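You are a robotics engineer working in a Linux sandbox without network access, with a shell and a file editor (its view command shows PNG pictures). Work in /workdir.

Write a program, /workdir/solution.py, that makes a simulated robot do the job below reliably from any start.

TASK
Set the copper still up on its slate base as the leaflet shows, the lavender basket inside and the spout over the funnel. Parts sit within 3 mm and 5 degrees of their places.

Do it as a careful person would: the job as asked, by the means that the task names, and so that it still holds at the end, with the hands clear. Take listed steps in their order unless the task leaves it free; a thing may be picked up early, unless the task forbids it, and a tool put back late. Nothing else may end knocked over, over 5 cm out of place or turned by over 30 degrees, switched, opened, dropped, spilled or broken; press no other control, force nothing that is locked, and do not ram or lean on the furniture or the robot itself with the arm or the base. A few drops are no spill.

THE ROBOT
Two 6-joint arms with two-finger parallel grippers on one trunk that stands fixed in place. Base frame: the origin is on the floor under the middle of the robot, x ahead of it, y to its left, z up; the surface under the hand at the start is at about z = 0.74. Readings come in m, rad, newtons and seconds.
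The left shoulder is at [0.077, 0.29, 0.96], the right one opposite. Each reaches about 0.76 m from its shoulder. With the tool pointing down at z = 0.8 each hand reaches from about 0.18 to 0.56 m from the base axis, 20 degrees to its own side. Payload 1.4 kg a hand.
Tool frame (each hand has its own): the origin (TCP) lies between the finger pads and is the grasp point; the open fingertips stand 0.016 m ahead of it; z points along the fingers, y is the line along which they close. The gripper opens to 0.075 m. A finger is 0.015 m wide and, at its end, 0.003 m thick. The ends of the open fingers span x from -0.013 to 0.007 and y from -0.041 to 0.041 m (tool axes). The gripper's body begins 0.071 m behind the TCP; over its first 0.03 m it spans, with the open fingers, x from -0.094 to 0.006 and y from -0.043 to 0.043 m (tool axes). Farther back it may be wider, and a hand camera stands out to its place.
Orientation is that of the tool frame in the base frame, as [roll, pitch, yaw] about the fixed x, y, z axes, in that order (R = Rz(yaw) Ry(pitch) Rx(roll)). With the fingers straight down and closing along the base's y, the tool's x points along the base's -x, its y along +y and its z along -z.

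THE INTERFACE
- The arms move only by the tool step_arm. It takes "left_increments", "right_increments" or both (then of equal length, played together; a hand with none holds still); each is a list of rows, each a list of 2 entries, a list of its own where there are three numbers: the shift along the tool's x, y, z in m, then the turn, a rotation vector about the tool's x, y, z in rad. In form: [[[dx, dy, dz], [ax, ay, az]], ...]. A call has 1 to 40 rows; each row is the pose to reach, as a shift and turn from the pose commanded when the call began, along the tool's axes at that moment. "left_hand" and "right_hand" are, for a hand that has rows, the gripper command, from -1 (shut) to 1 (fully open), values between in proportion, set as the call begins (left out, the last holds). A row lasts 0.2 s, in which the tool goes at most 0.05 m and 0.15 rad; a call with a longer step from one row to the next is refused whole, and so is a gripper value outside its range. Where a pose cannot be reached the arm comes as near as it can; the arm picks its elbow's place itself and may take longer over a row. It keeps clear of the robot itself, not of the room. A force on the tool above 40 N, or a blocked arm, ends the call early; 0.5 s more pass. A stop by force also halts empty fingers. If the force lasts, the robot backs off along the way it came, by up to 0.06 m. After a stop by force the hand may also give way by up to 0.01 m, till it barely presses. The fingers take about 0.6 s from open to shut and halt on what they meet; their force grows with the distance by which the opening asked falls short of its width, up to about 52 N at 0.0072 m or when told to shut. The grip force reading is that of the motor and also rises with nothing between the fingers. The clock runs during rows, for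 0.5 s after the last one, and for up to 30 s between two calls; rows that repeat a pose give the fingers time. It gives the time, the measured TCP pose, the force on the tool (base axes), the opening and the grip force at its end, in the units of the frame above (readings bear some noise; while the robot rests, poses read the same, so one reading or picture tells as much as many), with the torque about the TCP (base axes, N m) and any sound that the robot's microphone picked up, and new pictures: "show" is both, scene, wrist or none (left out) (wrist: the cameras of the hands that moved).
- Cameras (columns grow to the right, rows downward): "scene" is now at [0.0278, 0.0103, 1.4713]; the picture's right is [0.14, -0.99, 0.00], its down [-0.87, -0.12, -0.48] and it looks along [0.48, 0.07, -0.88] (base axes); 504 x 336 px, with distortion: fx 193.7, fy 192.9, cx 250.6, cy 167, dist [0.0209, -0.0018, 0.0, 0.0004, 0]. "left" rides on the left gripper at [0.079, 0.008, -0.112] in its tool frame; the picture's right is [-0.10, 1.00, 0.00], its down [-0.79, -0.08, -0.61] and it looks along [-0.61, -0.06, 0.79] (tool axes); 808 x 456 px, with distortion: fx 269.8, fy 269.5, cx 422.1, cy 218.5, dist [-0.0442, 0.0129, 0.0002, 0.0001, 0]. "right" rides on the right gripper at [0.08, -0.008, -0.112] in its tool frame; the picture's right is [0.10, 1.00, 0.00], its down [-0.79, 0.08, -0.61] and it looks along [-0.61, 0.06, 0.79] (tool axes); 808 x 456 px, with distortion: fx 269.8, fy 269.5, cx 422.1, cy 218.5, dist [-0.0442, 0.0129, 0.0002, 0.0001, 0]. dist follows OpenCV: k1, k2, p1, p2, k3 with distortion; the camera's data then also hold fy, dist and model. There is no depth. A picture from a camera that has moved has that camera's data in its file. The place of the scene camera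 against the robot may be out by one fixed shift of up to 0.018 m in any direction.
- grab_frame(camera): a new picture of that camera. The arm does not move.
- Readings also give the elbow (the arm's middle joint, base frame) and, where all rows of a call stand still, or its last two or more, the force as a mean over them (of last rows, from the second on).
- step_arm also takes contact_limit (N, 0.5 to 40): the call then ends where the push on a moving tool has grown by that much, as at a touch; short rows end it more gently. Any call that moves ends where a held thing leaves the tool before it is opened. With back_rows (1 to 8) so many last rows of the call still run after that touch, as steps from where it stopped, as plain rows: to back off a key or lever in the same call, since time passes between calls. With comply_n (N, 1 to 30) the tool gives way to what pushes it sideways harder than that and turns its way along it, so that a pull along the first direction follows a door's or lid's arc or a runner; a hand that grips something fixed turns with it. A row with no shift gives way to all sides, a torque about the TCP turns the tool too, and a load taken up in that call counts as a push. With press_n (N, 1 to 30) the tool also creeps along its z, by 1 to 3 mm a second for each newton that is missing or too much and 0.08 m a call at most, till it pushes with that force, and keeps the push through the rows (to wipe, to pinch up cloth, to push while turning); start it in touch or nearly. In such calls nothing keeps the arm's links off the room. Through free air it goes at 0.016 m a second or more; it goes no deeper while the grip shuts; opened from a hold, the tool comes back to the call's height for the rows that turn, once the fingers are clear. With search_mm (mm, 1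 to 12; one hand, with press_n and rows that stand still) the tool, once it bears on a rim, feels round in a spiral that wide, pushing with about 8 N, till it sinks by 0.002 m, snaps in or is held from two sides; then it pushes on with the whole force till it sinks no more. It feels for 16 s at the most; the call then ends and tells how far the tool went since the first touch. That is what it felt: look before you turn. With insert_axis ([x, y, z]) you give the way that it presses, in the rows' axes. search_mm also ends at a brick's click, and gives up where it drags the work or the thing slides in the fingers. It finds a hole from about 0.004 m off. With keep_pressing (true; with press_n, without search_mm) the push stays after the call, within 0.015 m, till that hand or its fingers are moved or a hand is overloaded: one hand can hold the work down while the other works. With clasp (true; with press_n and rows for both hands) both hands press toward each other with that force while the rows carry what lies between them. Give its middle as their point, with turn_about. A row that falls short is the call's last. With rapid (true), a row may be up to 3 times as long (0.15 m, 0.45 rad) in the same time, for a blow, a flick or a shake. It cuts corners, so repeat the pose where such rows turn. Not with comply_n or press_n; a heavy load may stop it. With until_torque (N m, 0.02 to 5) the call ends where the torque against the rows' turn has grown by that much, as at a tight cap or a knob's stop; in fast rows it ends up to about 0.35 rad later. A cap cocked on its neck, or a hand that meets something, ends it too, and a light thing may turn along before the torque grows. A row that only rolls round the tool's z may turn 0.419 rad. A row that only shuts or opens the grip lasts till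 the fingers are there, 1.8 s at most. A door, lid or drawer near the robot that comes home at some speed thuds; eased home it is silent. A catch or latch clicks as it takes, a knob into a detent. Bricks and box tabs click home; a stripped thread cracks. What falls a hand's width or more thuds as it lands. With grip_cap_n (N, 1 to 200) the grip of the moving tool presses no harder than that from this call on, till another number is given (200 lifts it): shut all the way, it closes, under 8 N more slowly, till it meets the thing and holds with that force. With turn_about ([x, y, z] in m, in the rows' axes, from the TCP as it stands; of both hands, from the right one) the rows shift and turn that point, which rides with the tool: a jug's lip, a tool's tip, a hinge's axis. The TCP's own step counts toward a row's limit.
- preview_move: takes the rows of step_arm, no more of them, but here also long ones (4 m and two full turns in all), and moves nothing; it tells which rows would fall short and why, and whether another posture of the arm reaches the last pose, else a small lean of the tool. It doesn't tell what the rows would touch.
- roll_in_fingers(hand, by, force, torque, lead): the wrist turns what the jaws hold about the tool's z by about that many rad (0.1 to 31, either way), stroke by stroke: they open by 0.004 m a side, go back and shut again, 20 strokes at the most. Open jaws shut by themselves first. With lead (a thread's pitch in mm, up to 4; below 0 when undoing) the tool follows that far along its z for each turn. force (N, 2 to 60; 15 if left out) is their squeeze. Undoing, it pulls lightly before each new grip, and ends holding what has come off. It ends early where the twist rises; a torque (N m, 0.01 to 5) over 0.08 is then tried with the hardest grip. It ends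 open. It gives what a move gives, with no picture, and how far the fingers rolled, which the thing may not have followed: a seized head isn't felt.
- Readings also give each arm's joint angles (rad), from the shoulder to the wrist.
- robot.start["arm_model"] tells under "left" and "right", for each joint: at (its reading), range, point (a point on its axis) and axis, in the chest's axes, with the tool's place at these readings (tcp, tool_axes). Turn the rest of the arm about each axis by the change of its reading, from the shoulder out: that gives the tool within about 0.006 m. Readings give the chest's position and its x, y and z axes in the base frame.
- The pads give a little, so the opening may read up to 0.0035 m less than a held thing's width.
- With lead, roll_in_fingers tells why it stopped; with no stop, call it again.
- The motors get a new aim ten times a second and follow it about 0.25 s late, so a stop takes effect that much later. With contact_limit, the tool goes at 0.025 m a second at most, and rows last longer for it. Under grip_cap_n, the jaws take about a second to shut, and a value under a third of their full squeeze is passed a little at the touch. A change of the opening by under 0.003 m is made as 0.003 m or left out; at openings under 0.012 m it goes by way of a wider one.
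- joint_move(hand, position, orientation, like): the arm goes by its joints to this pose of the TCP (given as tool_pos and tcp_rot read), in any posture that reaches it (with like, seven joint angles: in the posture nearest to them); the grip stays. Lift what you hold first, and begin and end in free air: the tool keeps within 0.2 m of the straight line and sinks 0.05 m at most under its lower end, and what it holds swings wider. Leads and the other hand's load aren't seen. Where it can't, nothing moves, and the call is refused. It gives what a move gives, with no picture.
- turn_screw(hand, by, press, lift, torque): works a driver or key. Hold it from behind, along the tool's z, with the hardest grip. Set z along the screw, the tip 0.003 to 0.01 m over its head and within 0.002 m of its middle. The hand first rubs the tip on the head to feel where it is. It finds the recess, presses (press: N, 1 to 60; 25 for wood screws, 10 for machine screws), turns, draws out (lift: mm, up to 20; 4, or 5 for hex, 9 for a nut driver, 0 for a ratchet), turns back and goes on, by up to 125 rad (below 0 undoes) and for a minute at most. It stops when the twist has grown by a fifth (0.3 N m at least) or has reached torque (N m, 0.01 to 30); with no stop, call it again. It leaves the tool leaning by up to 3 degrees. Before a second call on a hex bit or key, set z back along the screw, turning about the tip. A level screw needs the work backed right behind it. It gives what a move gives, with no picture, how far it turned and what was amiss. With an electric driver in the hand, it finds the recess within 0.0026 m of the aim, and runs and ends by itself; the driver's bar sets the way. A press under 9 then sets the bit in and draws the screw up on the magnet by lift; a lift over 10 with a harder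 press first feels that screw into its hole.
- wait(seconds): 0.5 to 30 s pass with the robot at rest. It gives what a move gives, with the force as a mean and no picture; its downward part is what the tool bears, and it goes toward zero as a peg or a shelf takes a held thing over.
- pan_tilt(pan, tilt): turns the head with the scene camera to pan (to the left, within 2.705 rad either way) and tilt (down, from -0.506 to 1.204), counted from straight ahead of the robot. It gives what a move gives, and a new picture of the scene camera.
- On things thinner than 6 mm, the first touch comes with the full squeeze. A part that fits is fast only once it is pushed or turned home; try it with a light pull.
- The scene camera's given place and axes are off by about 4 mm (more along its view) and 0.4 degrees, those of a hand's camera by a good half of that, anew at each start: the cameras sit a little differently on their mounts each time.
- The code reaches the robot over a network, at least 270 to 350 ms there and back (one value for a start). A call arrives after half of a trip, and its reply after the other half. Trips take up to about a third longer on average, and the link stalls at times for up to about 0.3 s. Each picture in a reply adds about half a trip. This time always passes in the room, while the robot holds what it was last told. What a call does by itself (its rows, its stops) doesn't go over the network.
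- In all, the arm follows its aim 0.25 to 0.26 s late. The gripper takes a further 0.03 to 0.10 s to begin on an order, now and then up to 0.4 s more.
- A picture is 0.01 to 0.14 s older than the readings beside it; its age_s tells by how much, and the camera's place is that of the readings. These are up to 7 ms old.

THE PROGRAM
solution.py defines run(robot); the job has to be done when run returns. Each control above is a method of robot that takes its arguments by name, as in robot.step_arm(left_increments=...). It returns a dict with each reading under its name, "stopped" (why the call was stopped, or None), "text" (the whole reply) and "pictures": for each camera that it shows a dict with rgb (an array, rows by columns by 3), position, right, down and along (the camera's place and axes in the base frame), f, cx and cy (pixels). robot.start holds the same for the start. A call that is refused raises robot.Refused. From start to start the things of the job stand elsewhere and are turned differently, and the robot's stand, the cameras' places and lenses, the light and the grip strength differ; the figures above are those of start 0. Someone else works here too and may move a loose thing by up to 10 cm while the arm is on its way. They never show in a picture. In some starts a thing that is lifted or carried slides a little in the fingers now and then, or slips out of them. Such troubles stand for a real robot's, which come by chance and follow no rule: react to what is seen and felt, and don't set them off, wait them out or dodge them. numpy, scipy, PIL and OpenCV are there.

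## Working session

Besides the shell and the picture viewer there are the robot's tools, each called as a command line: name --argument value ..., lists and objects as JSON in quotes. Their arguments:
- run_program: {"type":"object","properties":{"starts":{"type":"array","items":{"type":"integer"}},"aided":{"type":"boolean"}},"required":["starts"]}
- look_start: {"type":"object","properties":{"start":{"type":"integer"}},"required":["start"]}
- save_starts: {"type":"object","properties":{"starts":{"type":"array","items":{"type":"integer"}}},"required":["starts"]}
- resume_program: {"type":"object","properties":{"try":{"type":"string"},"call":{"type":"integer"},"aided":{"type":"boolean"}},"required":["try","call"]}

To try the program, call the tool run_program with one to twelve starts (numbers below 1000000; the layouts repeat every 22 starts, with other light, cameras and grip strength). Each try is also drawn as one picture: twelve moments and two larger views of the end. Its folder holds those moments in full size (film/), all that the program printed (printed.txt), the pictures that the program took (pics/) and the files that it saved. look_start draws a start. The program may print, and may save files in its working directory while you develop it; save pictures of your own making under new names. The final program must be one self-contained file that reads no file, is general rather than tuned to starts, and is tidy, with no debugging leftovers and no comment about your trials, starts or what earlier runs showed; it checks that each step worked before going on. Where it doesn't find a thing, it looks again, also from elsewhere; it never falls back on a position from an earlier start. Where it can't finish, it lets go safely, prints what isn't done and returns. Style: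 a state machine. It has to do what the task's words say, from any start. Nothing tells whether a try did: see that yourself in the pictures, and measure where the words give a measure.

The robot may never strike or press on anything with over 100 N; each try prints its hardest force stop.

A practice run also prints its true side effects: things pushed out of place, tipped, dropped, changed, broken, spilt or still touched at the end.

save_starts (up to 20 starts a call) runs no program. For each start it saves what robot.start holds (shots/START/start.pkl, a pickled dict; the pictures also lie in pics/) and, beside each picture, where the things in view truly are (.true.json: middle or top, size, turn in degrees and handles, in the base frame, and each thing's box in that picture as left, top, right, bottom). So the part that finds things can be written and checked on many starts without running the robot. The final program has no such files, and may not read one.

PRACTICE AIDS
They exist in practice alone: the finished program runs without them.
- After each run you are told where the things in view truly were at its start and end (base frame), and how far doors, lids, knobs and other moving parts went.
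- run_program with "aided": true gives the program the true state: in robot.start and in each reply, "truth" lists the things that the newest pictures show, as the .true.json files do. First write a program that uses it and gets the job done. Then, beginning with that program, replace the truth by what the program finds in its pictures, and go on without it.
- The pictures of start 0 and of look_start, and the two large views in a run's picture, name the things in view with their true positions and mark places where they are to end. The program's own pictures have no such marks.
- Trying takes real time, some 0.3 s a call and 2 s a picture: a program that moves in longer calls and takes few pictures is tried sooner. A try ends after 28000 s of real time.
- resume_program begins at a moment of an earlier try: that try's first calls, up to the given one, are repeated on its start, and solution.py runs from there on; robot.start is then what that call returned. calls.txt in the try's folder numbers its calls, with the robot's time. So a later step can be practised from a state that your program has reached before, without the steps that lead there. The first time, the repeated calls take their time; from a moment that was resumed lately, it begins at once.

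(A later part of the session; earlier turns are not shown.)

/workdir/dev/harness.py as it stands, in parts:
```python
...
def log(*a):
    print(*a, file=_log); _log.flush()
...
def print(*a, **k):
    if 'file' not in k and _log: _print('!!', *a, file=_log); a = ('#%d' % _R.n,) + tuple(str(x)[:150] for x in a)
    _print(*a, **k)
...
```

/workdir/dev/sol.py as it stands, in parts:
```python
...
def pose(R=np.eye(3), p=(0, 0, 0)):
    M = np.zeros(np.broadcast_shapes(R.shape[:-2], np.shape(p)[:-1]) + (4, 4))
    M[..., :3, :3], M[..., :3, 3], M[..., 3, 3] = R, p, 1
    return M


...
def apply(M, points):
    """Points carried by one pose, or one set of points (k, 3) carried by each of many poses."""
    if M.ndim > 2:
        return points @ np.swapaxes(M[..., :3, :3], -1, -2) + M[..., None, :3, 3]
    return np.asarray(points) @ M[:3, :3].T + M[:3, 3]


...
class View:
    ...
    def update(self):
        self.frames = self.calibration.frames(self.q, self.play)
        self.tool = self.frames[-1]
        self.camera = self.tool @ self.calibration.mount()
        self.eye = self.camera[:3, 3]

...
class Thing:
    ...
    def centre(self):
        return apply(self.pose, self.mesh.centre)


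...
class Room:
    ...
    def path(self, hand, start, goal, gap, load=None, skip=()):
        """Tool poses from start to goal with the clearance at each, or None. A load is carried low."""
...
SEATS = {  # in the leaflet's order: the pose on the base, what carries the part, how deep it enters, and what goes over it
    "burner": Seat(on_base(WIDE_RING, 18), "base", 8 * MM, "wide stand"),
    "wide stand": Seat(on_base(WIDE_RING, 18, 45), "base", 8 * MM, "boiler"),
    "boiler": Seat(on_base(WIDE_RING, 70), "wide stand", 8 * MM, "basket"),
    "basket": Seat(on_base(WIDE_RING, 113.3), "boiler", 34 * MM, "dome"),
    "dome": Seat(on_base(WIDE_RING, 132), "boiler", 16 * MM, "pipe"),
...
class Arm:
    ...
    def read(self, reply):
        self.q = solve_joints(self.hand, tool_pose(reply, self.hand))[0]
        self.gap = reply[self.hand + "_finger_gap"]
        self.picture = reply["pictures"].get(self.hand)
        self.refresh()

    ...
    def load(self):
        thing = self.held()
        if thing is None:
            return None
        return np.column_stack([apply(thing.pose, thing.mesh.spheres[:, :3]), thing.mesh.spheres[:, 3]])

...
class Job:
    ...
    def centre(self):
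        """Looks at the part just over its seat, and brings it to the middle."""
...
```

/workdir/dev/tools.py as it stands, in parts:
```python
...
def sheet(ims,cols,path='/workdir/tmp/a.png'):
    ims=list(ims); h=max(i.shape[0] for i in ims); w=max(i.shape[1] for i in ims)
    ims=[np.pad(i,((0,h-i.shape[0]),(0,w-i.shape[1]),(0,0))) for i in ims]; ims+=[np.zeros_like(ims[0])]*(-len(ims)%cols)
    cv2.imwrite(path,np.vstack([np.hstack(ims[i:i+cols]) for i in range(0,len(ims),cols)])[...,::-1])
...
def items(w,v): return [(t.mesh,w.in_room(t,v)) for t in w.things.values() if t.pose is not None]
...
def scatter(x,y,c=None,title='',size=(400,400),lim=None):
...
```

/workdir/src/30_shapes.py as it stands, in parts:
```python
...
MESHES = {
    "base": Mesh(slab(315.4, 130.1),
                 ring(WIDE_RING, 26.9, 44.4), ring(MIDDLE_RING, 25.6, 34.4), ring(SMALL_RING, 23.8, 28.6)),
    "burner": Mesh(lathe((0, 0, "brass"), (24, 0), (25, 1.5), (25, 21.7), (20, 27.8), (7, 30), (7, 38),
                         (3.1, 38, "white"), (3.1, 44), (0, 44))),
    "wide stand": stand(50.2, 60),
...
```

```bash
cd /workdir && cat > tmp/tr3.py <<'E'
from tools import *
D=collections.defaultdict(list)
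def base_true(b):
    c=np.array(b['centre'][:2]); g=np.array([.005,-.0025]); snap=np.round((c-g)/.05)*.05+g
    return snap if b['yaw']==-90 and np.abs(snap-c).max()<.0007 else c
def errs(P,T):
    out={}; b=base_true(T['base']); be=P['base'][0][:2,3]
    for n in SEATS:
        if n not in T or P[n][0] is None or P[n][1]: continue
        cc=MESHES[n].centre.copy(); cc[0]=.0165 if n=='pot' else cc[0]
        out[n]=((apply(P[n][0],cc)[:2]-be)-(np.array(T[n]['centre'][:2])-b))*1e3
    return out
if __name__=='__main__':
  for r in sorted(sum([glob.glob(f'/workdir/runs/{p}*/log.txt') for p in sys.argv[1:]],[])):
    if 'set up' not in open(r).read(): continue
    r=os.path.dirname(r); T={}
    for f in sorted(glob.glob(r+'/obs*.pkl')):
        o=pickle.load(open(f,'rb')); T.update(o['truth'])
    E=errs(o['after'][2],T)
    for n,e in E.items(): D[n].append(e)
    print(r[-11:],' '.join('%s(%.1f,%.1f)'%(n[:3],*E[n]) for n in('wide stand','boiler','dome','pot','pipe','thermometer')))
  for k,v in D.items(): print('%-12s'%k,np.mean(v,0),np.std(v,0))
E
./py tmp/tr3.py 023 024 025 026
```

```text
023_start45 wid(0.2,-0.6) boi(-0.0,-0.4) dom(-0.2,-1.4) pot(0.5,-0.1) pip(-0.3,-0.5) the(-0.4,-0.5)
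023_start46 wid(-0.1,0.6) boi(0.0,0.4) dom(-0.0,-0.2) pot(0.1,-0.3) pip(-0.0,-0.0) the(0.9,-0.3)
023_start47 wid(0.2,0.5) boi(-0.2,1.0) dom(0.1,1.3) pot(0.5,0.6) pip(0.2,1.0) the(0.3,0.7)
023_start48 wid(-0.3,1.2) boi(-0.2,0.1) dom(-0.4,0.7) pot(-0.3,0.2) pip(0.0,-0.3) the(-0.7,0.5)
023_start50 wid(-0.1,0.7) boi(-0.4,0.7) dom(0.7,0.9) pot(0.1,-0.3) pip(0.2,1.0) the(-1.3,1.3)
023_start52 wid(0.3,-0.1) boi(-0.6,0.2) dom(-0.2,-0.1) pot(-0.2,0.9) pip(0.3,-0.0) the(0.2,-0.2)
023_start55 wid(1.6,0.8) boi(-0.7,0.1) dom(-0.8,-0.3) pot(0.5,0.4) pip(-0.4,0.1) the(-0.8,0.2)
023_start62 wid(-0.3,1.0) boi(-0.5,0.6) dom(-1.4,0.3) pot(-0.3,-0.4) pip(-0.1,0.5) the(-1.8,0.0)
023_start64 wid(0.3,0.4) boi(-0.9,0.7) dom(-0.8,1.0) pot(-0.2,1.0) pip(-0.3,-0.1) the(-0.1,0.4)
024_start66 wid(0.2,0.4) boi(-0.4,-1.1) dom(-0.8,-0.6) pot(0.0,-0.5) pip(-1.1,-0.8) the(-0.4,-1.3)
024_start71 wid(-0.0,0.3) boi(-0.4,-0.3) dom(-1.0,-0.8) pot(-0.6,-0.1) pip(-1.0,-0.3) the(-1.0,-0.2)
024_start73 wid(-0.4,-0.1) boi(-1.2,0.2) dom(-1.4,-0.3) pot(0.2,0.5) pip(-0.2,-0.4) the(-0.4,-0.2)
024_start75 wid(-0.4,-0.2) boi(-0.6,-0.6) dom(-0.6,-0.6) pot(0.1,0.4) pip(-0.3,0.2) the(-1.0,0.1)
024_start79 wid(0.7,0.2) boi(0.1,0.3) dom(-0.3,0.7) pot(0.0,0.6) pip(-0.7,0.0) the(-0.8,-0.0)
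024_start82 wid(-0.1,0.2) boi(-1.1,-0.3) dom(-0.6,-0.4) pot(-0.0,0.0) pip(-0.7,0.1) the(-0.8,-0.9)
024_start85 wid(-0.2,1.2) boi(-0.9,-0.1) dom(-0.3,0.4) pot(-0.9,1.1) pip(-0.7,-0.2) the(-1.1,0.5)
025_start65 wid(0.3,-1.0) boi(0.1,-0.4) dom(-0.8,-0.7) pot(-0.4,-0.9) pip(0.5,-0.3) the(-0.0,-0.3)
025_start76 wid(-0.1,0.1) boi(-0.3,-0.0) dom(0.4,0.9) pot(-0.3,0.2) pip(0.1,-0.2) the(-0.1,1.0)
025_start78 wid(0.5,-0.3) boi(-0.3,-0.7) dom(-0.5,-1.6) pot(-0.5,-0.3) pip(-0.3,-0.9) the(-0.6,-0.7)
025_start80 wid(-0.0,-0.1) boi(-0.5,0.0) dom(-0.2,0.3) pot(-0.4,-0.1) pip(-1.0,-1.0) the(-1.9,-0.1)
025_start81 wid(-0.3,0.6) boi(0.1,-0.1) dom(-0.5,0.1) pot(0.4,0.1) pip(0.2,-0.5) the(0.1,1.0)
025_start83 wid(-0.8,0.7) boi(-0.6,0.7) dom(-1.3,1.3) pot(-0.3,0.7) pip(-0.1,1.0) the(-1.1,1.3)
025_start84 wid(-0.6,0.8) boi(0.1,0.4) dom(0.2,0.2) pot(-0.5,-0.6) pip(0.1,-0.2) the(-0.5,-0.0)
025_start86 wid(0.1,0.3) boi(0.2,1.2) dom(-0.1,0.3) pot(-0.1,0.5) pip(0.1,0.7) the(0.2,1.1)
026_start79 wid(0.5,-0.4) boi(-0.2,0.2) dom(-1.0,-0.0) pot(-0.1,-0.1) pip(0.1,-0.1) the(-0.8,0.4)
026_start89 wid(-0.1,-0.2) boi(0.5,-0.7) dom(-0.4,-0.8) pot(0.0,-0.6) pip(-0.4,-0.2) the(0.0,0.0)
026_start90 wid(0.2,0.7) boi(0.0,0.0) dom(-0.1,0.7) pot(0.3,0.6) pip(-0.7,0.7) the(0.3,0.2)
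026_start91 wid(0.5,0.5) boi(0.0,0.5) dom(-0.2,0.2) pot(-0.6,0.3) pip(-0.5,0.2) the(0.3,-0.1)
026_start94 wid(0.3,0.6) boi(-0.5,-0.1) dom(-0.9,0.2) pot(-0.5,0.0) pip(-0.4,0.3) the(-0.9,0.4)
026_start96 wid(0.2,-0.0) boi(-0.1,-0.3) dom(0.2,-0.4) pot(-0.2,-0.6) pip(0.1,-0.7) the(0.0,-0.6)
026_start99 wid(0.1,0.2) boi(-0.6,0.1) dom(-0.6,-0.2) pot(0.2,-0.2) pip(-0.8,-0.1) the(-1.0,-0.2)
burner       [-0.09  0.39] [0.55 0.57]
wide stand   [0.07 0.29] [0.42 0.51]
boiler       [-0.32  0.07] [0.39 0.51]
basket       [-0.1   0.46] [0.54 0.7 ]
dome         [-0.45  0.03] [0.51 0.71]
flask        [-0.08 -0.04] [0.34 0.47]
funnel       [-0.11 -0.11] [0.37 0.44]
tall stand   [-0.03  0.05] [0.32 0.48]
pot          [-0.11  0.1 ] [0.35 0.51]
pipe         [-0.27 -0.04] [0.42 0.52]
thermometer  [-0.49  0.11] [0.64 0.61]
```

```bash
cd /workdir && cat > tmp/ld.py <<'E'
from tools import *
import re
D=collections.defaultdict(list)
V=lambda s:np.array([float(x) for x in s.split()])
for r in sorted(sum([glob.glob(f'/workdir/runs/{p}*/log.txt') for p in sys.argv[1:]],[])):
    L=open(r).read(); E=pickle.load(open(os.path.dirname(r)+'/end.pkl','rb')); B=E['world'][2]['base'][0][:3,:3]
    for m in re.finditer(r'CENTRE ([a-z ]+) #(\d+)(.*?)SET_DOWN(.*?)RELEASE(.*?)CHECK[^\n]*\n +SITS \[([^\]]*)\]',L,re.S):
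        if 'PLAN' in m.group(0) or 'CARRY' in m.group(0): continue
        n=m.group(1); pre=re.findall(r'miss \[([^\]]*)\]',L[m.start()-300:m.start()]+m.group(3)); dn=re.findall(r'miss \[([^\]]*)\]',m.group(4))
        s=B@SEATS[n].pose[:3,:3]@V(m.group(6))
        D[n].append(np.r_[V(pre[-1]),V(dn[0]),V(dn[-1]),len(dn),s,int(r.split('start')[1].split('/')[0]),int(m.group(2))])
A=[]
for k,v in D.items():
    v=np.array(v); A.append(v); rms=lambda a:np.sqrt((a**2).sum(1).mean())
    print('%-12s'%k,len(v),'pre %.2f z%.1f'%(rms(v[:,:2]),v[:,2].mean()),'| first %.2f'%rms(v[:,3:5]),v[:,3:6].mean(0).round(1),'| two pushes',(v[:,9]>1).sum(),'| last %.2f'%rms(v[:,6:8]),'| sits %.2f'%rms(v[:,10:12]),v[:,10:13].mean(0).round(1),'| sits-last %.2f'%rms(v[:,10:12]-v[:,6:8]),'max %.1f'%np.hypot(v[:,10],v[:,11]).max())
A=np.vstack(A); two=A[:,9]>1
for g,nm in((~two,'one'),(two,'two')): print(nm,g.sum(),'sits rms %.2f'%np.sqrt((A[g,10:12]**2).sum(1).mean()),'mean',A[g,10:12].mean(0),'last',A[g,6:9].mean(0),A[g,6:9].std(0))
sheet([scatter(A[:,6],A[:,10],two,'last x vs sits x'),scatter(A[:,7],A[:,11],two,'last y vs sits y'),scatter(A[:,5],A[:,3],two,'first z vs first x'),scatter(A[:,0],A[:,3],two,'pre x vs first x')],4)
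E
./py tmp/ld.py 023 024 025 026
```

```text
burner       24 pre 0.65 z0.0 | first 0.82 [ 0.4 -0.4  1.7] | two pushes 4 | last 0.79 | sits 1.13 [ 0.1 -0.4  0.4] | sits-last 1.02 max 1.9
wide stand   24 pre 0.90 z-0.3 | first 1.00 [ 0.6 -0.3  1.1] | two pushes 0 | last 1.00 | sits 0.99 [ 0.4 -0.4 -0.1] | sits-last 0.60 max 1.7
boiler       25 pre 0.56 z-0.2 | first 0.83 [ 0.3 -0.2  1.5] | two pushes 1 | last 0.78 | sits 0.92 [ 0.3 -0.5  0.4] | sits-last 0.79 max 1.9
basket       25 pre 0.40 z0.0 | first 0.92 [ 0.4 -0.2  1.4] | two pushes 0 | last 0.92 | sits 0.90 [ 0.1 -0.4  0.3] | sits-last 0.85 max 1.9
dome         27 pre 0.42 z0.1 | first 0.81 [ 0.4 -0.2  1.6] | two pushes 1 | last 0.85 | sits 1.24 [ 0.4 -0.6  0.4] | sits-last 0.96 max 2.9
flask        24 pre 0.51 z0.1 | first 0.79 [0.2 0.4 2.2] | two pushes 7 | last 0.81 | sits 0.97 [0.3 0.6 0.4] | sits-last 0.77 max 2.1
funnel       23 pre 0.59 z0.1 | first 0.93 [0.5 0.2 1.7] | two pushes 2 | last 0.94 | sits 1.17 [0.8 0.3 0.4] | sits-last 0.85 max 1.8
tall stand   23 pre 0.55 z-0.1 | first 1.01 [0.4 0.4 1. ] | two pushes 0 | last 1.01 | sits 1.03 [ 0.4  0.4 -0. ] | sits-last 0.58 max 1.8
pot          26 pre 0.41 z0.0 | first 0.95 [0.4 0.5 1.6] | two pushes 0 | last 0.95 | sits 1.32 [0.5 0.7 0.6] | sits-last 0.76 max 2.4
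pipe         22 pre 0.59 z-0.1 | first 0.58 [0.1 0.  1.7] | two pushes 1 | last 0.59 | sits 1.06 [0.3 0.6 0.6] | sits-last 1.08 max 1.9
thermometer  22 pre 0.46 z0.0 | first 0.88 [0.4 0.1 1.9] | two pushes 5 | last 1.13 | sits 1.45 [0.1 0.3 0.5] | sits-last 1.54 max 4.0
one 244 sits rms 1.10 mean [0.32 0.03] last [0.38 0.05 1.46] [0.51 0.57 0.41]
two 21 sits rms 1.30 mean [0.44 0.08] last [0.6  0.01 5.83] [0.74 0.86 1.17]
```

View /workdir/tmp/a.png

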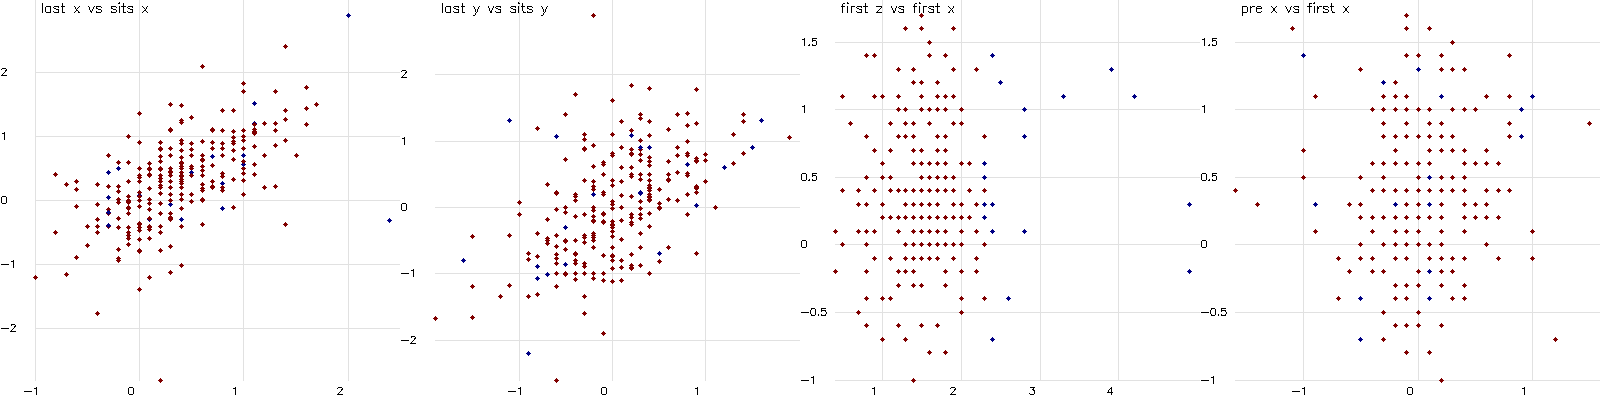

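```bash
cd /workdir && ls && wc -l src/* && cat src/80*
```

```text
__pycache__
build.py
dev
fk
lg
mk
pics
py
rp
runs
shots
solution.py
src
st
start0
tb
tmp
   101 src/00_head.py
   122 src/10_kinematics.py
   154 src/20_mesh.py
    72 src/30_shapes.py
   397 src/40_vision.py
   376 src/50_find.py
   212 src/60_room.py
   322 src/65_plan.py
   149 src/70_motion.py
   546 src/80_job.py
  2451 total
# ---------------------------------------------------------------- the job

SURVEY = {  # x, y, z of the tool, then yaw, pitch and roll in degrees
    "left": ((0.25, 0.45, 1.0, 10, 0, 5), (0.32, 0.28, 0.94, 20, -15, 0), (0.26, 0.04, 0.96, 35, -10, 30),
             (0.33, 0.08, 0.97, -30, 0, 0), (0.5, 0.07, 0.98, -25, 50, 100), (0.47, 0.22, 0.95, 50, 15, 65),
             (0.48, 0.31, 0.95, -85, -5, 30), (0.47, 0.45, 0.96, 20, 12, 0)),
    "right": ((0.28, -0.32, 1.0, 0, 0, 0), (0.29, -0.24, 0.95, 80, 20, 80), (0.32, -0.18, 0.93, -40, -25, -25),
              (0.26, -0.08, 0.97, 45, -5, 40), (0.46, -0.08, 0.94, 15, 10, 15), (0.46, -0.12, 0.95, 45, 55, -95),
              (0.44, -0.28, 0.95, 85, -15, -25), (0.51, -0.31, 0.94, -10, 10, -30))}
ANY_WAY, ASIDE = ("seat", "table", "air"), ("table",)
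POINTING = ("pot", "pipe")


class Job:
    """The state machine. Each state is a method that gives the next one."""

    MOST_SETBACKS, MOST_LOOKS = 10, 14
    NEAR_ENOUGH, TRUE_ENOUGH = 2.2 * MM, 3.2 * DEG

    def __init__(self, robot):
        self.world = World()
        self.things = self.world.things
        self.room = Room(self.world)
        self.planner = Planner(self.world, self.room)
        self.arms = {hand: Arm(robot, self.room, hand) for hand in HANDS}
        self.agenda = None
        self.setbacks = collections.Counter()
        self.missing, self.carries = {}, 0
        self.move = self.aim = self.last_view = None

    def run(self):
        state = self.survey
        while state is not None:
            state = self.enter(state)

    def enter(self, state):
        try:
            return state()
        except Trouble as trouble:
            print(f"{self.name}: {trouble}")
            self.setbacks[self.name] += 1
            if state in (self.approach, self.grasp, self.lift, self.carry, self.lower, self.set_down) and not self.missing:
                self.planner.mishaps[self.arm.hand].append(self.aim)
                self.world.jolt(self.things, 1 * MM)
            return self.recover if self.setbacks[self.name] <= self.MOST_SETBACKS else self.give_up

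    @property
    def name(self):
        return self.agenda[0][0] if self.agenda else "the still"

    @property
    def part(self):
        return self.things[self.name]

    @property
    def arm(self):
        return self.arms[self.move.hand]

    @property
    def giver(self):
        """The hand that holds the part still for the other one, or None."""
        return self.world.steady and self.world.steady.hand

    # ------------------------------------------------------------ seeing

    def observe(self, arm, earlier=(), retake=True):
        """Fits an arm's new picture, and notes the things that are not where they were thought to be."""
        world = self.world
        view = self.last_view = world.admit(arm.view(), earlier)
        world.age()
        before, doubtful = world.snapshot(), {self.name} & set(world.known())
        for _ in range(2):
            world.restore(before)
            sure = [name for name in world.known() if name not in doubtful]
            world.fit([view], sure, fingers=arm.held() is None, search=True)
            wrong = {name for name in sure if self.things[name].holder is None and misfits(world, view, name)}
            doubtful |= wrong
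            if not wrong:
                break
        if retake and doubtful - {self.name} and not self.missing:
            world.restore(before)
            arm.stay(picture=True)
            return self.observe(arm, earlier, False)
        for name in sorted(doubtful, key=lambda name: (name != self.name, name)):
            if name != self.name and self.missing:
                break  # what is missing may stand in front of it
            if not refit(world, [view], name) and (name == self.name or gone(world, view, name)):
                self.missing[name] = world.in_room(self.things[name])[:3, 3]
        for each in world.views:
            each.calibration.play = each.play.copy()
        for each in self.arms.values():
            each.refresh()
        return view

    def look_at(self, places, weights, earlier=(), across=np.zeros(3)):
        """Takes a picture of some weighted places, from elsewhere than the earlier views."""
        options = []
        for arm in self.arms.values():
            if arm.hand != self.giver:
                with self.room.arms_parked([other(arm.hand)] if self.giver is None else []):
                    worth, tool = self.planner.lookout(arm.hand, places, weights, arm.gap, arm.load(), earlier, across)
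                options.append((worth * (0.3 if arm.held() is not None else 1.0 if arm.parked() else 1.4), arm, tool))
        _, arm, tool = max(options, key=lambda option: option[0])
        if self.giver is None:
            self.arms[other(arm.hand)].park()
        arm.travel(tool, picture=True)
        return self.observe(arm, earlier)

    def examine(self, names, earlier=()):
        """Takes another picture of some known parts; of one that points somewhere, not from its side."""
        places = np.vstack([apply(self.world.in_room(self.things[name]), landmarks(name)) for name in names])
        across = self.world.in_room(self.things[names[0]])[:3, 1] * (names[0] in POINTING)
        return self.look_at(places, np.ones(len(places)), earlier, across)

    def measure(self, name):
        """Fits a part that should be in its seat afresh, to pictures from two sides."""
        views = [self.examine([name], [self.last_view])]
        views.append(self.examine([name], views))
        self.suppose_seated(name, self.things[name].pose, 2 * MM)
        self.missing.pop(name, None)
        if not refit(self.world, views, name):
            self.missing[name] = self.things[name].centre()

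    def suppose_seated(self, name, M, spread):
        """Takes a part to stand upright at the height of its seat, between the pose M and its place."""
        tip, place = (2.5 if name == "funnel" else 0.5) * DEG, self.place(name)[:3, 3]
        seated = pose(rot_z(heading(M[:3, 0])), (*(M[:2, 3] + place[:2]) / 2, place[2]))
        self.world.put(name, seated, [spread, spread, 0.5 * MM, tip, tip, 1.5 * DEG])

    def find(self, name, volume, views, rolls, heights=(TABLE_Z,), guesses=()):
        poses = itertools.chain(guesses, racked(self.world, name), candidates(volume, name, rolls, heights))
        if locate(self.world, views, name, poses):
            self.missing.pop(name, None)
        return name not in self.missing

    def find_all(self, names, volume, views):
        for name in names:
            rolls = likely_rolls(name) if name in SMALL else [0.0]
            self.missing[name] = None
            if not self.find(name, volume, views, rolls):
                self.missing[name] = apply(next(candidates(volume, name, rolls)), MESHES[name].centre)
            elif name not in ("block", "pipe"):
                volume.barred |= volume.footprint(MESHES[name], self.things[name].pose)

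    def map_table(self, views):
        """Finds the table's edges, the large parts, then the small ones between them, and what else stands there."""
        fit_afresh(self.world, views)
        views = [view for view in views if not misfits(self.world, view, "base")]
        volume = Volume(views)
        self.room.near_edge, self.room.right_edge = volume.table_edges()
        volume.keep_to_table(self.room.near_edge, self.room.right_edge)
        volume.barred |= volume.footprint(MESHES["base"], self.things["base"].pose)
        self.find_all(LARGE, volume, views)
        between = Volume(views, self.world.obstacles())
        between.on_table = volume.on_table
        between.barred = ndimage.binary_dilation(volume.large_things(self.world), iterations=2)
        self.find_all(SMALL, between, views)
        fit_afresh(self.world, views)
        self.room.set_clutter(volume.clutter(volume.large_things(self.world)))
        for arm in self.arms.values():
            arm.refresh()

    def seek(self, name):
        """Looks for a thing round its last place, then wherever the table has not yet been seen well."""
        thing, views, last, volume = self.things[name], [], self.missing[name], Volume()
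        guesses = [] if thing.pose is None else [thing.pose]
        thing.pose = thing.holder = None
        volume.keep_to_table(self.room.near_edge, self.room.right_edge)
        volume.barred = self.room.heights > Volume.LOW_CLUTTER
        places = np.vstack([self.room.open_places(), last])
        doubt = np.exp(-np.linalg.norm((places - last)[:, :2], axis=1) / 0.06) + 0.01
        at_seat = name in SEATS and np.linalg.norm((self.place(name)[:3, 3] - last)[:2]) < 0.1
        doubt[-1] += 8 * at_seat
        guesses += askew(name, self.place(name)) if at_seat else []
        for _ in range(self.MOST_LOOKS):
            with self.room.wary_of(self.missing, [(thing.mesh, M) for M in guesses]):
                view = self.look_at(places, doubt, views)
            views.append(view)
            volume.add(view, self.world.obstacles(view))
            doubt *= 1 - 0.75 * np.sqrt(sharpness(view.camera, places)) * in_sight(view.eye, places, self.world.obstacles(view))
            heights = TABLE_Z, TABLE_Z + 18 * MM
            if len(views) % 2 == 0 and self.find(name, volume, views, likely_rolls(name), heights, guesses * (len(views) < 5)):
                self.room.set_clutter(self.room.heights * (volume.barred | ~volume.footprint(thing.mesh, thing.pose, 25 * MM)))
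                return
        raise Trouble(f"the {name} is nowhere to be seen")

    def seek_missing(self):
        while self.missing:
            self.seek(next(iter(self.missing)))

    # ------------------------------------------------------------ places

    def place(self, name):
        return self.things["base"].pose @ SEATS[name].pose

    def mouth(self, name):
        """The point in a part's upper opening to aim at: its middle, shifted a little to where it should be."""
        middle = apply(self.things[name].pose, MESHES[name].corners[:, 2].max() * Z)[:2]
        way = self.place(name)[:2, 3] - middle
        return middle + unit(way) * min(np.linalg.norm(way), 0.7 * MM)

    def seat_for(self, goal):
        """The part's place, shifted to suit what carries it, and with the goal's turn if that is free."""
        ideal, support = self.place(self.name), SEATS[self.name].support
        R = ideal[:3, :3] @ rot_z(nearest_like_spin(self.name, heading(goal[:3, 0]) - heading(ideal[:3, 0])))
        if support == "base":
            return pose(R, ideal[:3, 3])
        spot = self.mouth(support)
        if self.name == "pipe":
            far = self.mouth("pot")
            R = rot_z(heading(far - spot))
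            spot = (spot + far) / 2 - 0.07 * R[:2, 0]
        return pose(R, (*spot, ideal[2, 3]))

    def sits_right(self, name, grace=0.0):
        thing = self.things[name]
        if thing.pose is None or thing.holder is not None or name in self.missing:
            return False
        off = inverse(self.place(name)) @ thing.pose
        yaw = heading(off[:3, 0])
        angle = max(angle_between(off[:3, 2], Z), abs(wrap(yaw - nearest_like_spin(name, yaw))))
        middle = thing.mesh.centre * (name == "pipe", 0, 1)
        miss = (apply(off, middle) - middle) * ((0.6, 0.6, 1) if SEATS[name].support == "base" else 1)  # a ring holds these
        return np.linalg.norm(miss) < self.NEAR_ENOUGH * (1 + grace) and angle < self.TRUE_ENOUGH * (1 + grace)

    def done(self):
        return [name for name in SEATS if self.agenda is not None and (name, ANY_WAY) not in self.agenda]

    def disturbed(self):
        """The parts that were seated and no longer seem to be."""
        return [name for name in self.done() if not self.sits_right(name, 0.25 + 0.12 * self.setbacks[name])]

    def headroom(self, M, least):
        """The rise, from a least one on, at which the part at a pose is free of all around it."""
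        for rise in least + np.arange(0, 60, 5) * MM:
            points = apply(shift(z=rise) @ M, self.part.mesh.spheres[:, :3])
            if self.room.distances(points, 0, [self.name]).min() > 11 * MM:
                return rise
        return least

    def farthest_back(self, arm, tool, gap):
        """The pose straight back from a grasp that gives the best overview, if the arm can get there."""
        distances = STANDOFF + np.arange(-1, 7) * 12 * MM
        stops = tool @ pose(p=-np.outer(distances, Z))
        margin, clearance = arm.calibration.solve(stops)[1], self.room.clearances(arm.hand, stops, gap, [self.name])[:, 1:].min(1)
        free = np.where(distances > STANDOFF, (margin > 0.06) & (clearance > 8 * MM), margin > 0)
        return stops[max(np.cumprod(free).sum() - 1, 0)]

    # ------------------------------------------------------------ states

    def survey(self):
        """Pictures the table from both hands, calibrates the arms and finds everything."""
        views = []
        for arm in self.arms.values():
            arm.swing(PARK[arm.hand])
        for aside in (0.0, 0.03):
            for arm in self.arms.values():
                for x, y, z, *angles in SURVEY[arm.hand]:
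                    with contextlib.suppress(Trouble):
                        arm.swing(pose(pointing_down(*np.radians(angles)), (x - aside, y + aside, z)), picture=True)
                        views.append(self.world.admit(arm.view(), views))
                arm.swing(PARK[arm.hand])
            if locate_base(self.world, views):
                self.map_table(views)
                return self.take_stock
        raise Trouble("the slate base is nowhere to be seen")

    def take_stock(self):
        """Finds what the survey missed, and notes the parts that have to be brought out before the still is built."""
        self.seek_missing()
        self.agenda = [(name, ANY_WAY) for name in SEATS]
        for name in SEATS:
            self.things[name].pose = levelled(name, self.things[name].pose)
            step = self.planner.time_to_fetch(name)
            if step is not None:
                self.agenda.insert(self.agenda.index((step, ANY_WAY)), (name, ASIDE))
        return self.plan

    def plan(self):
        """Chooses the next move."""
        self.seek_missing()
        if self.giver is None and self.disturbed():
            return self.go_back
        if not self.agenda:
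            return self.inspect
        ways = self.agenda[0][1] if self.giver is None else ANY_WAY[:2]
        if ways == ANY_WAY and self.sits_right(self.name):
            self.agenda.pop(0)
            return self.plan
        self.part.pose = levelled(self.name, self.part.pose)
        self.move = self.planner.choose(self.name, self.place(self.name), ways, self.giver)
        if self.move is not None:
            return self.approach
        if ways == ASIDE and not self.sits_right(self.name, 3):
            self.agenda.pop(0)
            return self.plan
        self.examine([self.name])
        raise Trouble("no grasp is within reach")

    def approach(self):
        """Comes up to the part in two stages, with a picture at each."""
        arm, grasp, planned = self.arm, self.move.grasp, self.part.pose
        self.aim = planned @ grasp["tool"]
        if self.giver is None:
            self.arms[other(arm.hand)].park()
        arm.travel(self.farthest_back(arm, self.aim, grasp["gap"]), grasp["gap"], picture=True)
        for near in (False, True):
            if near:
                arm.line(self.part.pose @ grasp["tool"] @ back(STANDOFF), 18 * MM, rest=2, picture=True)
            self.observe(arm)
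            corners = self.part.mesh.corners
            moved = np.linalg.norm(apply(self.part.pose, corners) - apply(planned, corners), axis=1).max()
            if self.missing or moved > 7 * MM:
                raise Trouble("things are not as they were")
        return self.grasp

    def grasp(self):
        arm, grasp = self.arm, self.move.grasp
        goal = self.part.pose @ grasp["tool"]
        arm.line(goal, start=goal @ back(STANDOFF - 6 * MM))
        if np.linalg.norm(arm.miss(goal, FINGERTIP)) < 7 * MM:
            arm.home_in(goal, 1.0 * MM, FINGERTIP, 2)
        if np.linalg.norm(arm.miss(goal, FINGERTIP)) > 3.5 * MM:
            depth = (FINGERTIP - apply(inverse(arm.tool) @ self.part.pose, grasp["point"]))[2]
            if depth < 0.5 * MM or np.linalg.norm(arm.miss(goal, FINGERTIP)) > 7 * MM:
                raise Trouble("the fingers met something")
            arm.relax()
        arm.grip(0.0)
        if not self.gripping(grasp["width"]):
            raise Trouble(f"the fingers shut to {arm.gap / MM:.0f} mm")
        M = inverse(arm.tool) @ self.part.pose
        M[1, 3] -= apply(M, grasp["point"])[1]
        self.world.put(self.name, M, np.r_[np.array([1, 0.6, 1]) * MM, np.array([1.5, 2.5, 1.5]) * DEG], arm.hand, grasp["point"])
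        arm.refresh()
        self.carries = 0
        return self.lift

    def gripping(self, width):
        return max(width - 4.5 * MM, 1.5 * MM) < self.arm.gap < width + 3.5 * MM

    def lift(self):
        """Frees the part: from the other hand, or straight up from where it stood."""
        arm = self.arm
        if self.giver is not None:
            giver, self.world.steady = self.arms[self.giver], None
            giver.grip(giver.gap + 18 * MM)
            giver.line(giver.tool @ back(STANDOFF))
            giver.park()
        else:
            arm.line(shift(z=self.headroom(self.world.in_room(self.part), 28 * MM)) @ arm.tool)
        return self.carry

    def carry(self):
        """Brings the part over its goal and looks at both."""
        arm = self.arm
        self.carries += 1
        for _ in range(3):
            if not self.gripping(self.move.grasp["width"]):
                raise Trouble("the part has left the fingers")
            grasp = self.move.grasp.copy()
            grasp["tool"] = inverse(self.part.pose)
            move = self.planner.outlet(arm.hand, self.name, grasp, self.move.goal, self.move.onto)
            if move is None:
                raise Trouble("the part can't be set down as it is held")
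            self.move, self.aim = move, move.goal @ grasp["tool"]
            rise = {"seat": self.headroom(move.goal, SEATS[self.name].depth + 12 * MM), "table": 22 * MM, "air": 0}[move.onto]
            arm.travel(shift(z=rise) @ self.aim, picture=True)
            self.observe(arm)
            if self.missing:
                raise Trouble("things are not as they were")
            slid = self.part.pose @ grasp["tool"]
            if np.linalg.norm(turn_vector(slid[:3, :3])) < 6 * DEG:
                break
        if self.move.onto == "seat" and self.name in POINTING and not shows_spin(self.world, self.last_view, self.name):
            return self.sight
        return self.offer if self.move.onto == "air" else self.lower

    def sight(self):
        """Has the other hand look at the held part too, since one picture leaves its turn in doubt."""
        self.world.steady = self.last_view
        with contextlib.suppress(Trouble):
            self.examine([self.name], [self.last_view])
        self.world.steady = None
        self.arms[other(self.move.hand)].park()
        if self.missing:
            raise Trouble("things are not as they were")
        return self.lower

    def offer(self):
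        """Holds the part still for the other hand."""
        self.world.steady = self.last_view
        self.world.put(self.name, self.world.in_room(self.part), np.repeat([1.5 * MM, 1 * DEG], 3), about=self.move.grasp["point"])
        self.arm.refresh()
        return self.plan

    def landing(self):
        """The tool's pose with the part at its goal, and the places in the tool frame at which the part comes to rest."""
        goal = self.seat_for(self.move.goal) if self.move.onto == "seat" else self.move.goal
        feet = np.array([(0, 0, 0), (0.14, 0, -0.025)])[:1 + (self.name == "pipe")]
        return goal @ inverse(self.part.pose), apply(self.part.pose, feet)

    def lower(self):
        """Lets the part straight down in stages, each of which makes up for the last one's miss."""
        arm, (tool, feet) = self.arm, self.landing()
        depth, tolerance = (SEATS[self.name].depth, 0.9 * MM) if self.move.onto == "seat" else (0, 2 * MM)
        arm.line(shift(z=depth + 7 * MM) @ tool, start=shift(z=max(arm.miss(tool, feet)[0, 2], 0)) @ tool)
        for height in np.linspace(depth + 4 * MM, 3 * MM, int(depth / (7 * MM)) + 2):
            stage = shift(z=height) @ tool
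            arm.line(stage, 6 * MM)
            if height < depth and arm.miss(stage, feet)[:, 2].min() > 4 * MM:
                raise Trouble("it is caught on the rim of its seat")
            arm.home_in(stage, tolerance, feet, 4 if height > depth else 1)
        return self.centre if self.move.onto == "seat" else self.set_down

    def centre(self):
        """Looks at the part just over its seat, and brings it to the middle."""
        self.arm.stay(picture=True)
        self.observe(self.arm)
        if self.missing:
            raise Trouble("things are not as they were")
        tool, feet = self.landing()
        self.arm.home_in(shift(z=2.5 * MM) @ tool, 0.6 * MM, feet, 3)
        return self.set_down

    def set_down(self):
        arm, (tool, feet) = self.arm, self.landing()
        for push in (0.5 * MM, 4 * MM):
            arm.line(shift(z=-push) @ tool, 6 * MM, free=False)
            height = arm.miss(tool, feet)[:, 2].mean()
            if height < 1.8 * MM:
                break
        if self.move.onto == "seat" and height > min(0.6 * SEATS[self.name].depth, 7 * MM):
            raise Trouble(f"it stays {height / MM:.0f} mm above its seat")
        return self.release

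    def release(self):
        arm, gap, M = self.arm, self.move.grasp["gap"], self.world.in_room(self.part)
        arm.grip(gap)
        arm.relax()
        if self.move.onto == "seat":
            self.suppose_seated(self.name, M, 1.1 * MM)
            self.world.jolt([name for name in self.done() if SEATS[name].cover == self.name], 0.6 * MM)
        else:
            self.part.pose, self.part.holder = M, None
            settle(self.world, self.name, 4 * MM, 25 * DEG)
        arm.refresh()
        arm.line(self.farthest_back(arm, arm.tool, gap), 14 * MM, rest=2, picture=True)
        self.observe(arm)
        return self.check

    def check(self):
        """Goes on if the part sits in its place, or lies where it was to wait."""
        if self.move.onto == "seat":
            grace = 0.12 * self.setbacks[self.name]
            if self.name == "pot" and not self.missing:
                self.examine(["pot"])
            if not self.sits_right(self.name, grace) and set(self.missing) <= {self.name}:
                self.measure(self.name)
            if not self.sits_right(self.name, grace):
                raise Trouble("it does not sit in its place")
        if self.move.onto == "seat" or self.agenda[0][1] == ASIDE:
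            self.agenda.pop(0)
        else:
            self.setbacks[self.name] += 1
        return self.plan

    def go_back(self):
        """Looks again at a disturbed part, and if it is off, has all that covers it taken off and put on again."""
        chain = self.disturbed()[:1]
        self.measure(chain[0])
        if chain[0] not in self.disturbed() or self.missing:
            return self.plan
        while SEATS[chain[-1]].cover in self.done():
            chain.append(SEATS[chain[-1]].cover)
        self.agenda[:0] = [(name, ASIDE) for name in chain[:0:-1] if self.sits_right(name, 4)] + [(name, ANY_WAY) for name in chain]
        self.setbacks[chain[0]] += 1
        raise Trouble(f"the {chain[0]} has left its place")

    def recover(self):
        """Gets the hands free and the picture of things right again after a setback."""
        if self.agenda is None:
            return self.give_up if self.room.heights is None else self.take_stock
        arm = self.arm if self.move is not None else None
        if arm is not None and arm.held() is not None:
            if self.gripping(self.move.grasp["width"]):
                arm.relax()
                arm.line(shift(z=self.headroom(self.world.in_room(self.part), 0)) @ arm.tool)
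                self.missing.pop(self.name, None)
                self.seek_missing()
                if self.carries >= 2:
                    self.move = self.move._replace(goal=None, onto="table")
                return self.carry
            self.missing[self.name] = apply(self.world.in_room(self.part), self.part.mesh.centre)
            self.part.pose = self.part.holder = None
            arm.refresh()
        if arm is not None and arm.hand != self.giver:
            arm.relax()
            arm.grip(self.move.grasp["gap"])
            if self.room.clearances(arm.hand, arm.tool[None], arm.gap).min() < 12 * MM:
                arm.line(arm.tool @ back(STANDOFF), rest=2, picture=True)
                self.observe(arm)
        return self.plan

    def inspect(self):
        """Looks the finished still over, and takes the hands away."""
        self.world.jolt(SEATS, 0.5 * MM)
        for names in (["boiler", "dome", "thermometer"], ["pot", "funnel", "flask"]):
            self.examine(names, [self.last_view])
            if self.missing or self.disturbed():
                return self.plan
        for arm in self.arms.values():
            arm.park()
        print("The still is set up.")
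        return None

    def give_up(self):
        """Sets down what is in the hand, takes the hands away and tells what is left."""
        for arm in self.arms.values():
            with contextlib.suppress(Trouble):
                if arm.held() is not None:
                    self.missing.clear()
                    self.move = self.move._replace(goal=None, onto="table")
                    for state in (self.carry, self.lower, self.set_down):
                        state()
            with contextlib.suppress(Trouble):
                if arm.held() is not None or arm.hand == self.giver:
                    arm.grip(FULL_GAP)
                    arm.line(arm.tool @ back(STANDOFF))
                arm.park()
        print("Not done: " + ", ".join(name for name in SEATS if name not in self.done() or name in self.disturbed()))


def landmarks(name):
    """The points of a part that a picture should show; of the pot, its spout."""
    centres = MESHES[name].spheres[:, :3]
    return centres[centres[:, 0] > 50 * MM] if name == "pot" else centres[::4]


def nearest_like_spin(name, yaw):
    """Of the turns about its axis that leave a part the same, the nearest to a yaw."""
    period = np.pi / 2 if "stand" in name else 2 * np.pi
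    return yaw if name in ROUND else period * np.round(yaw / period)


def run(robot):
    Job(robot).run()
```

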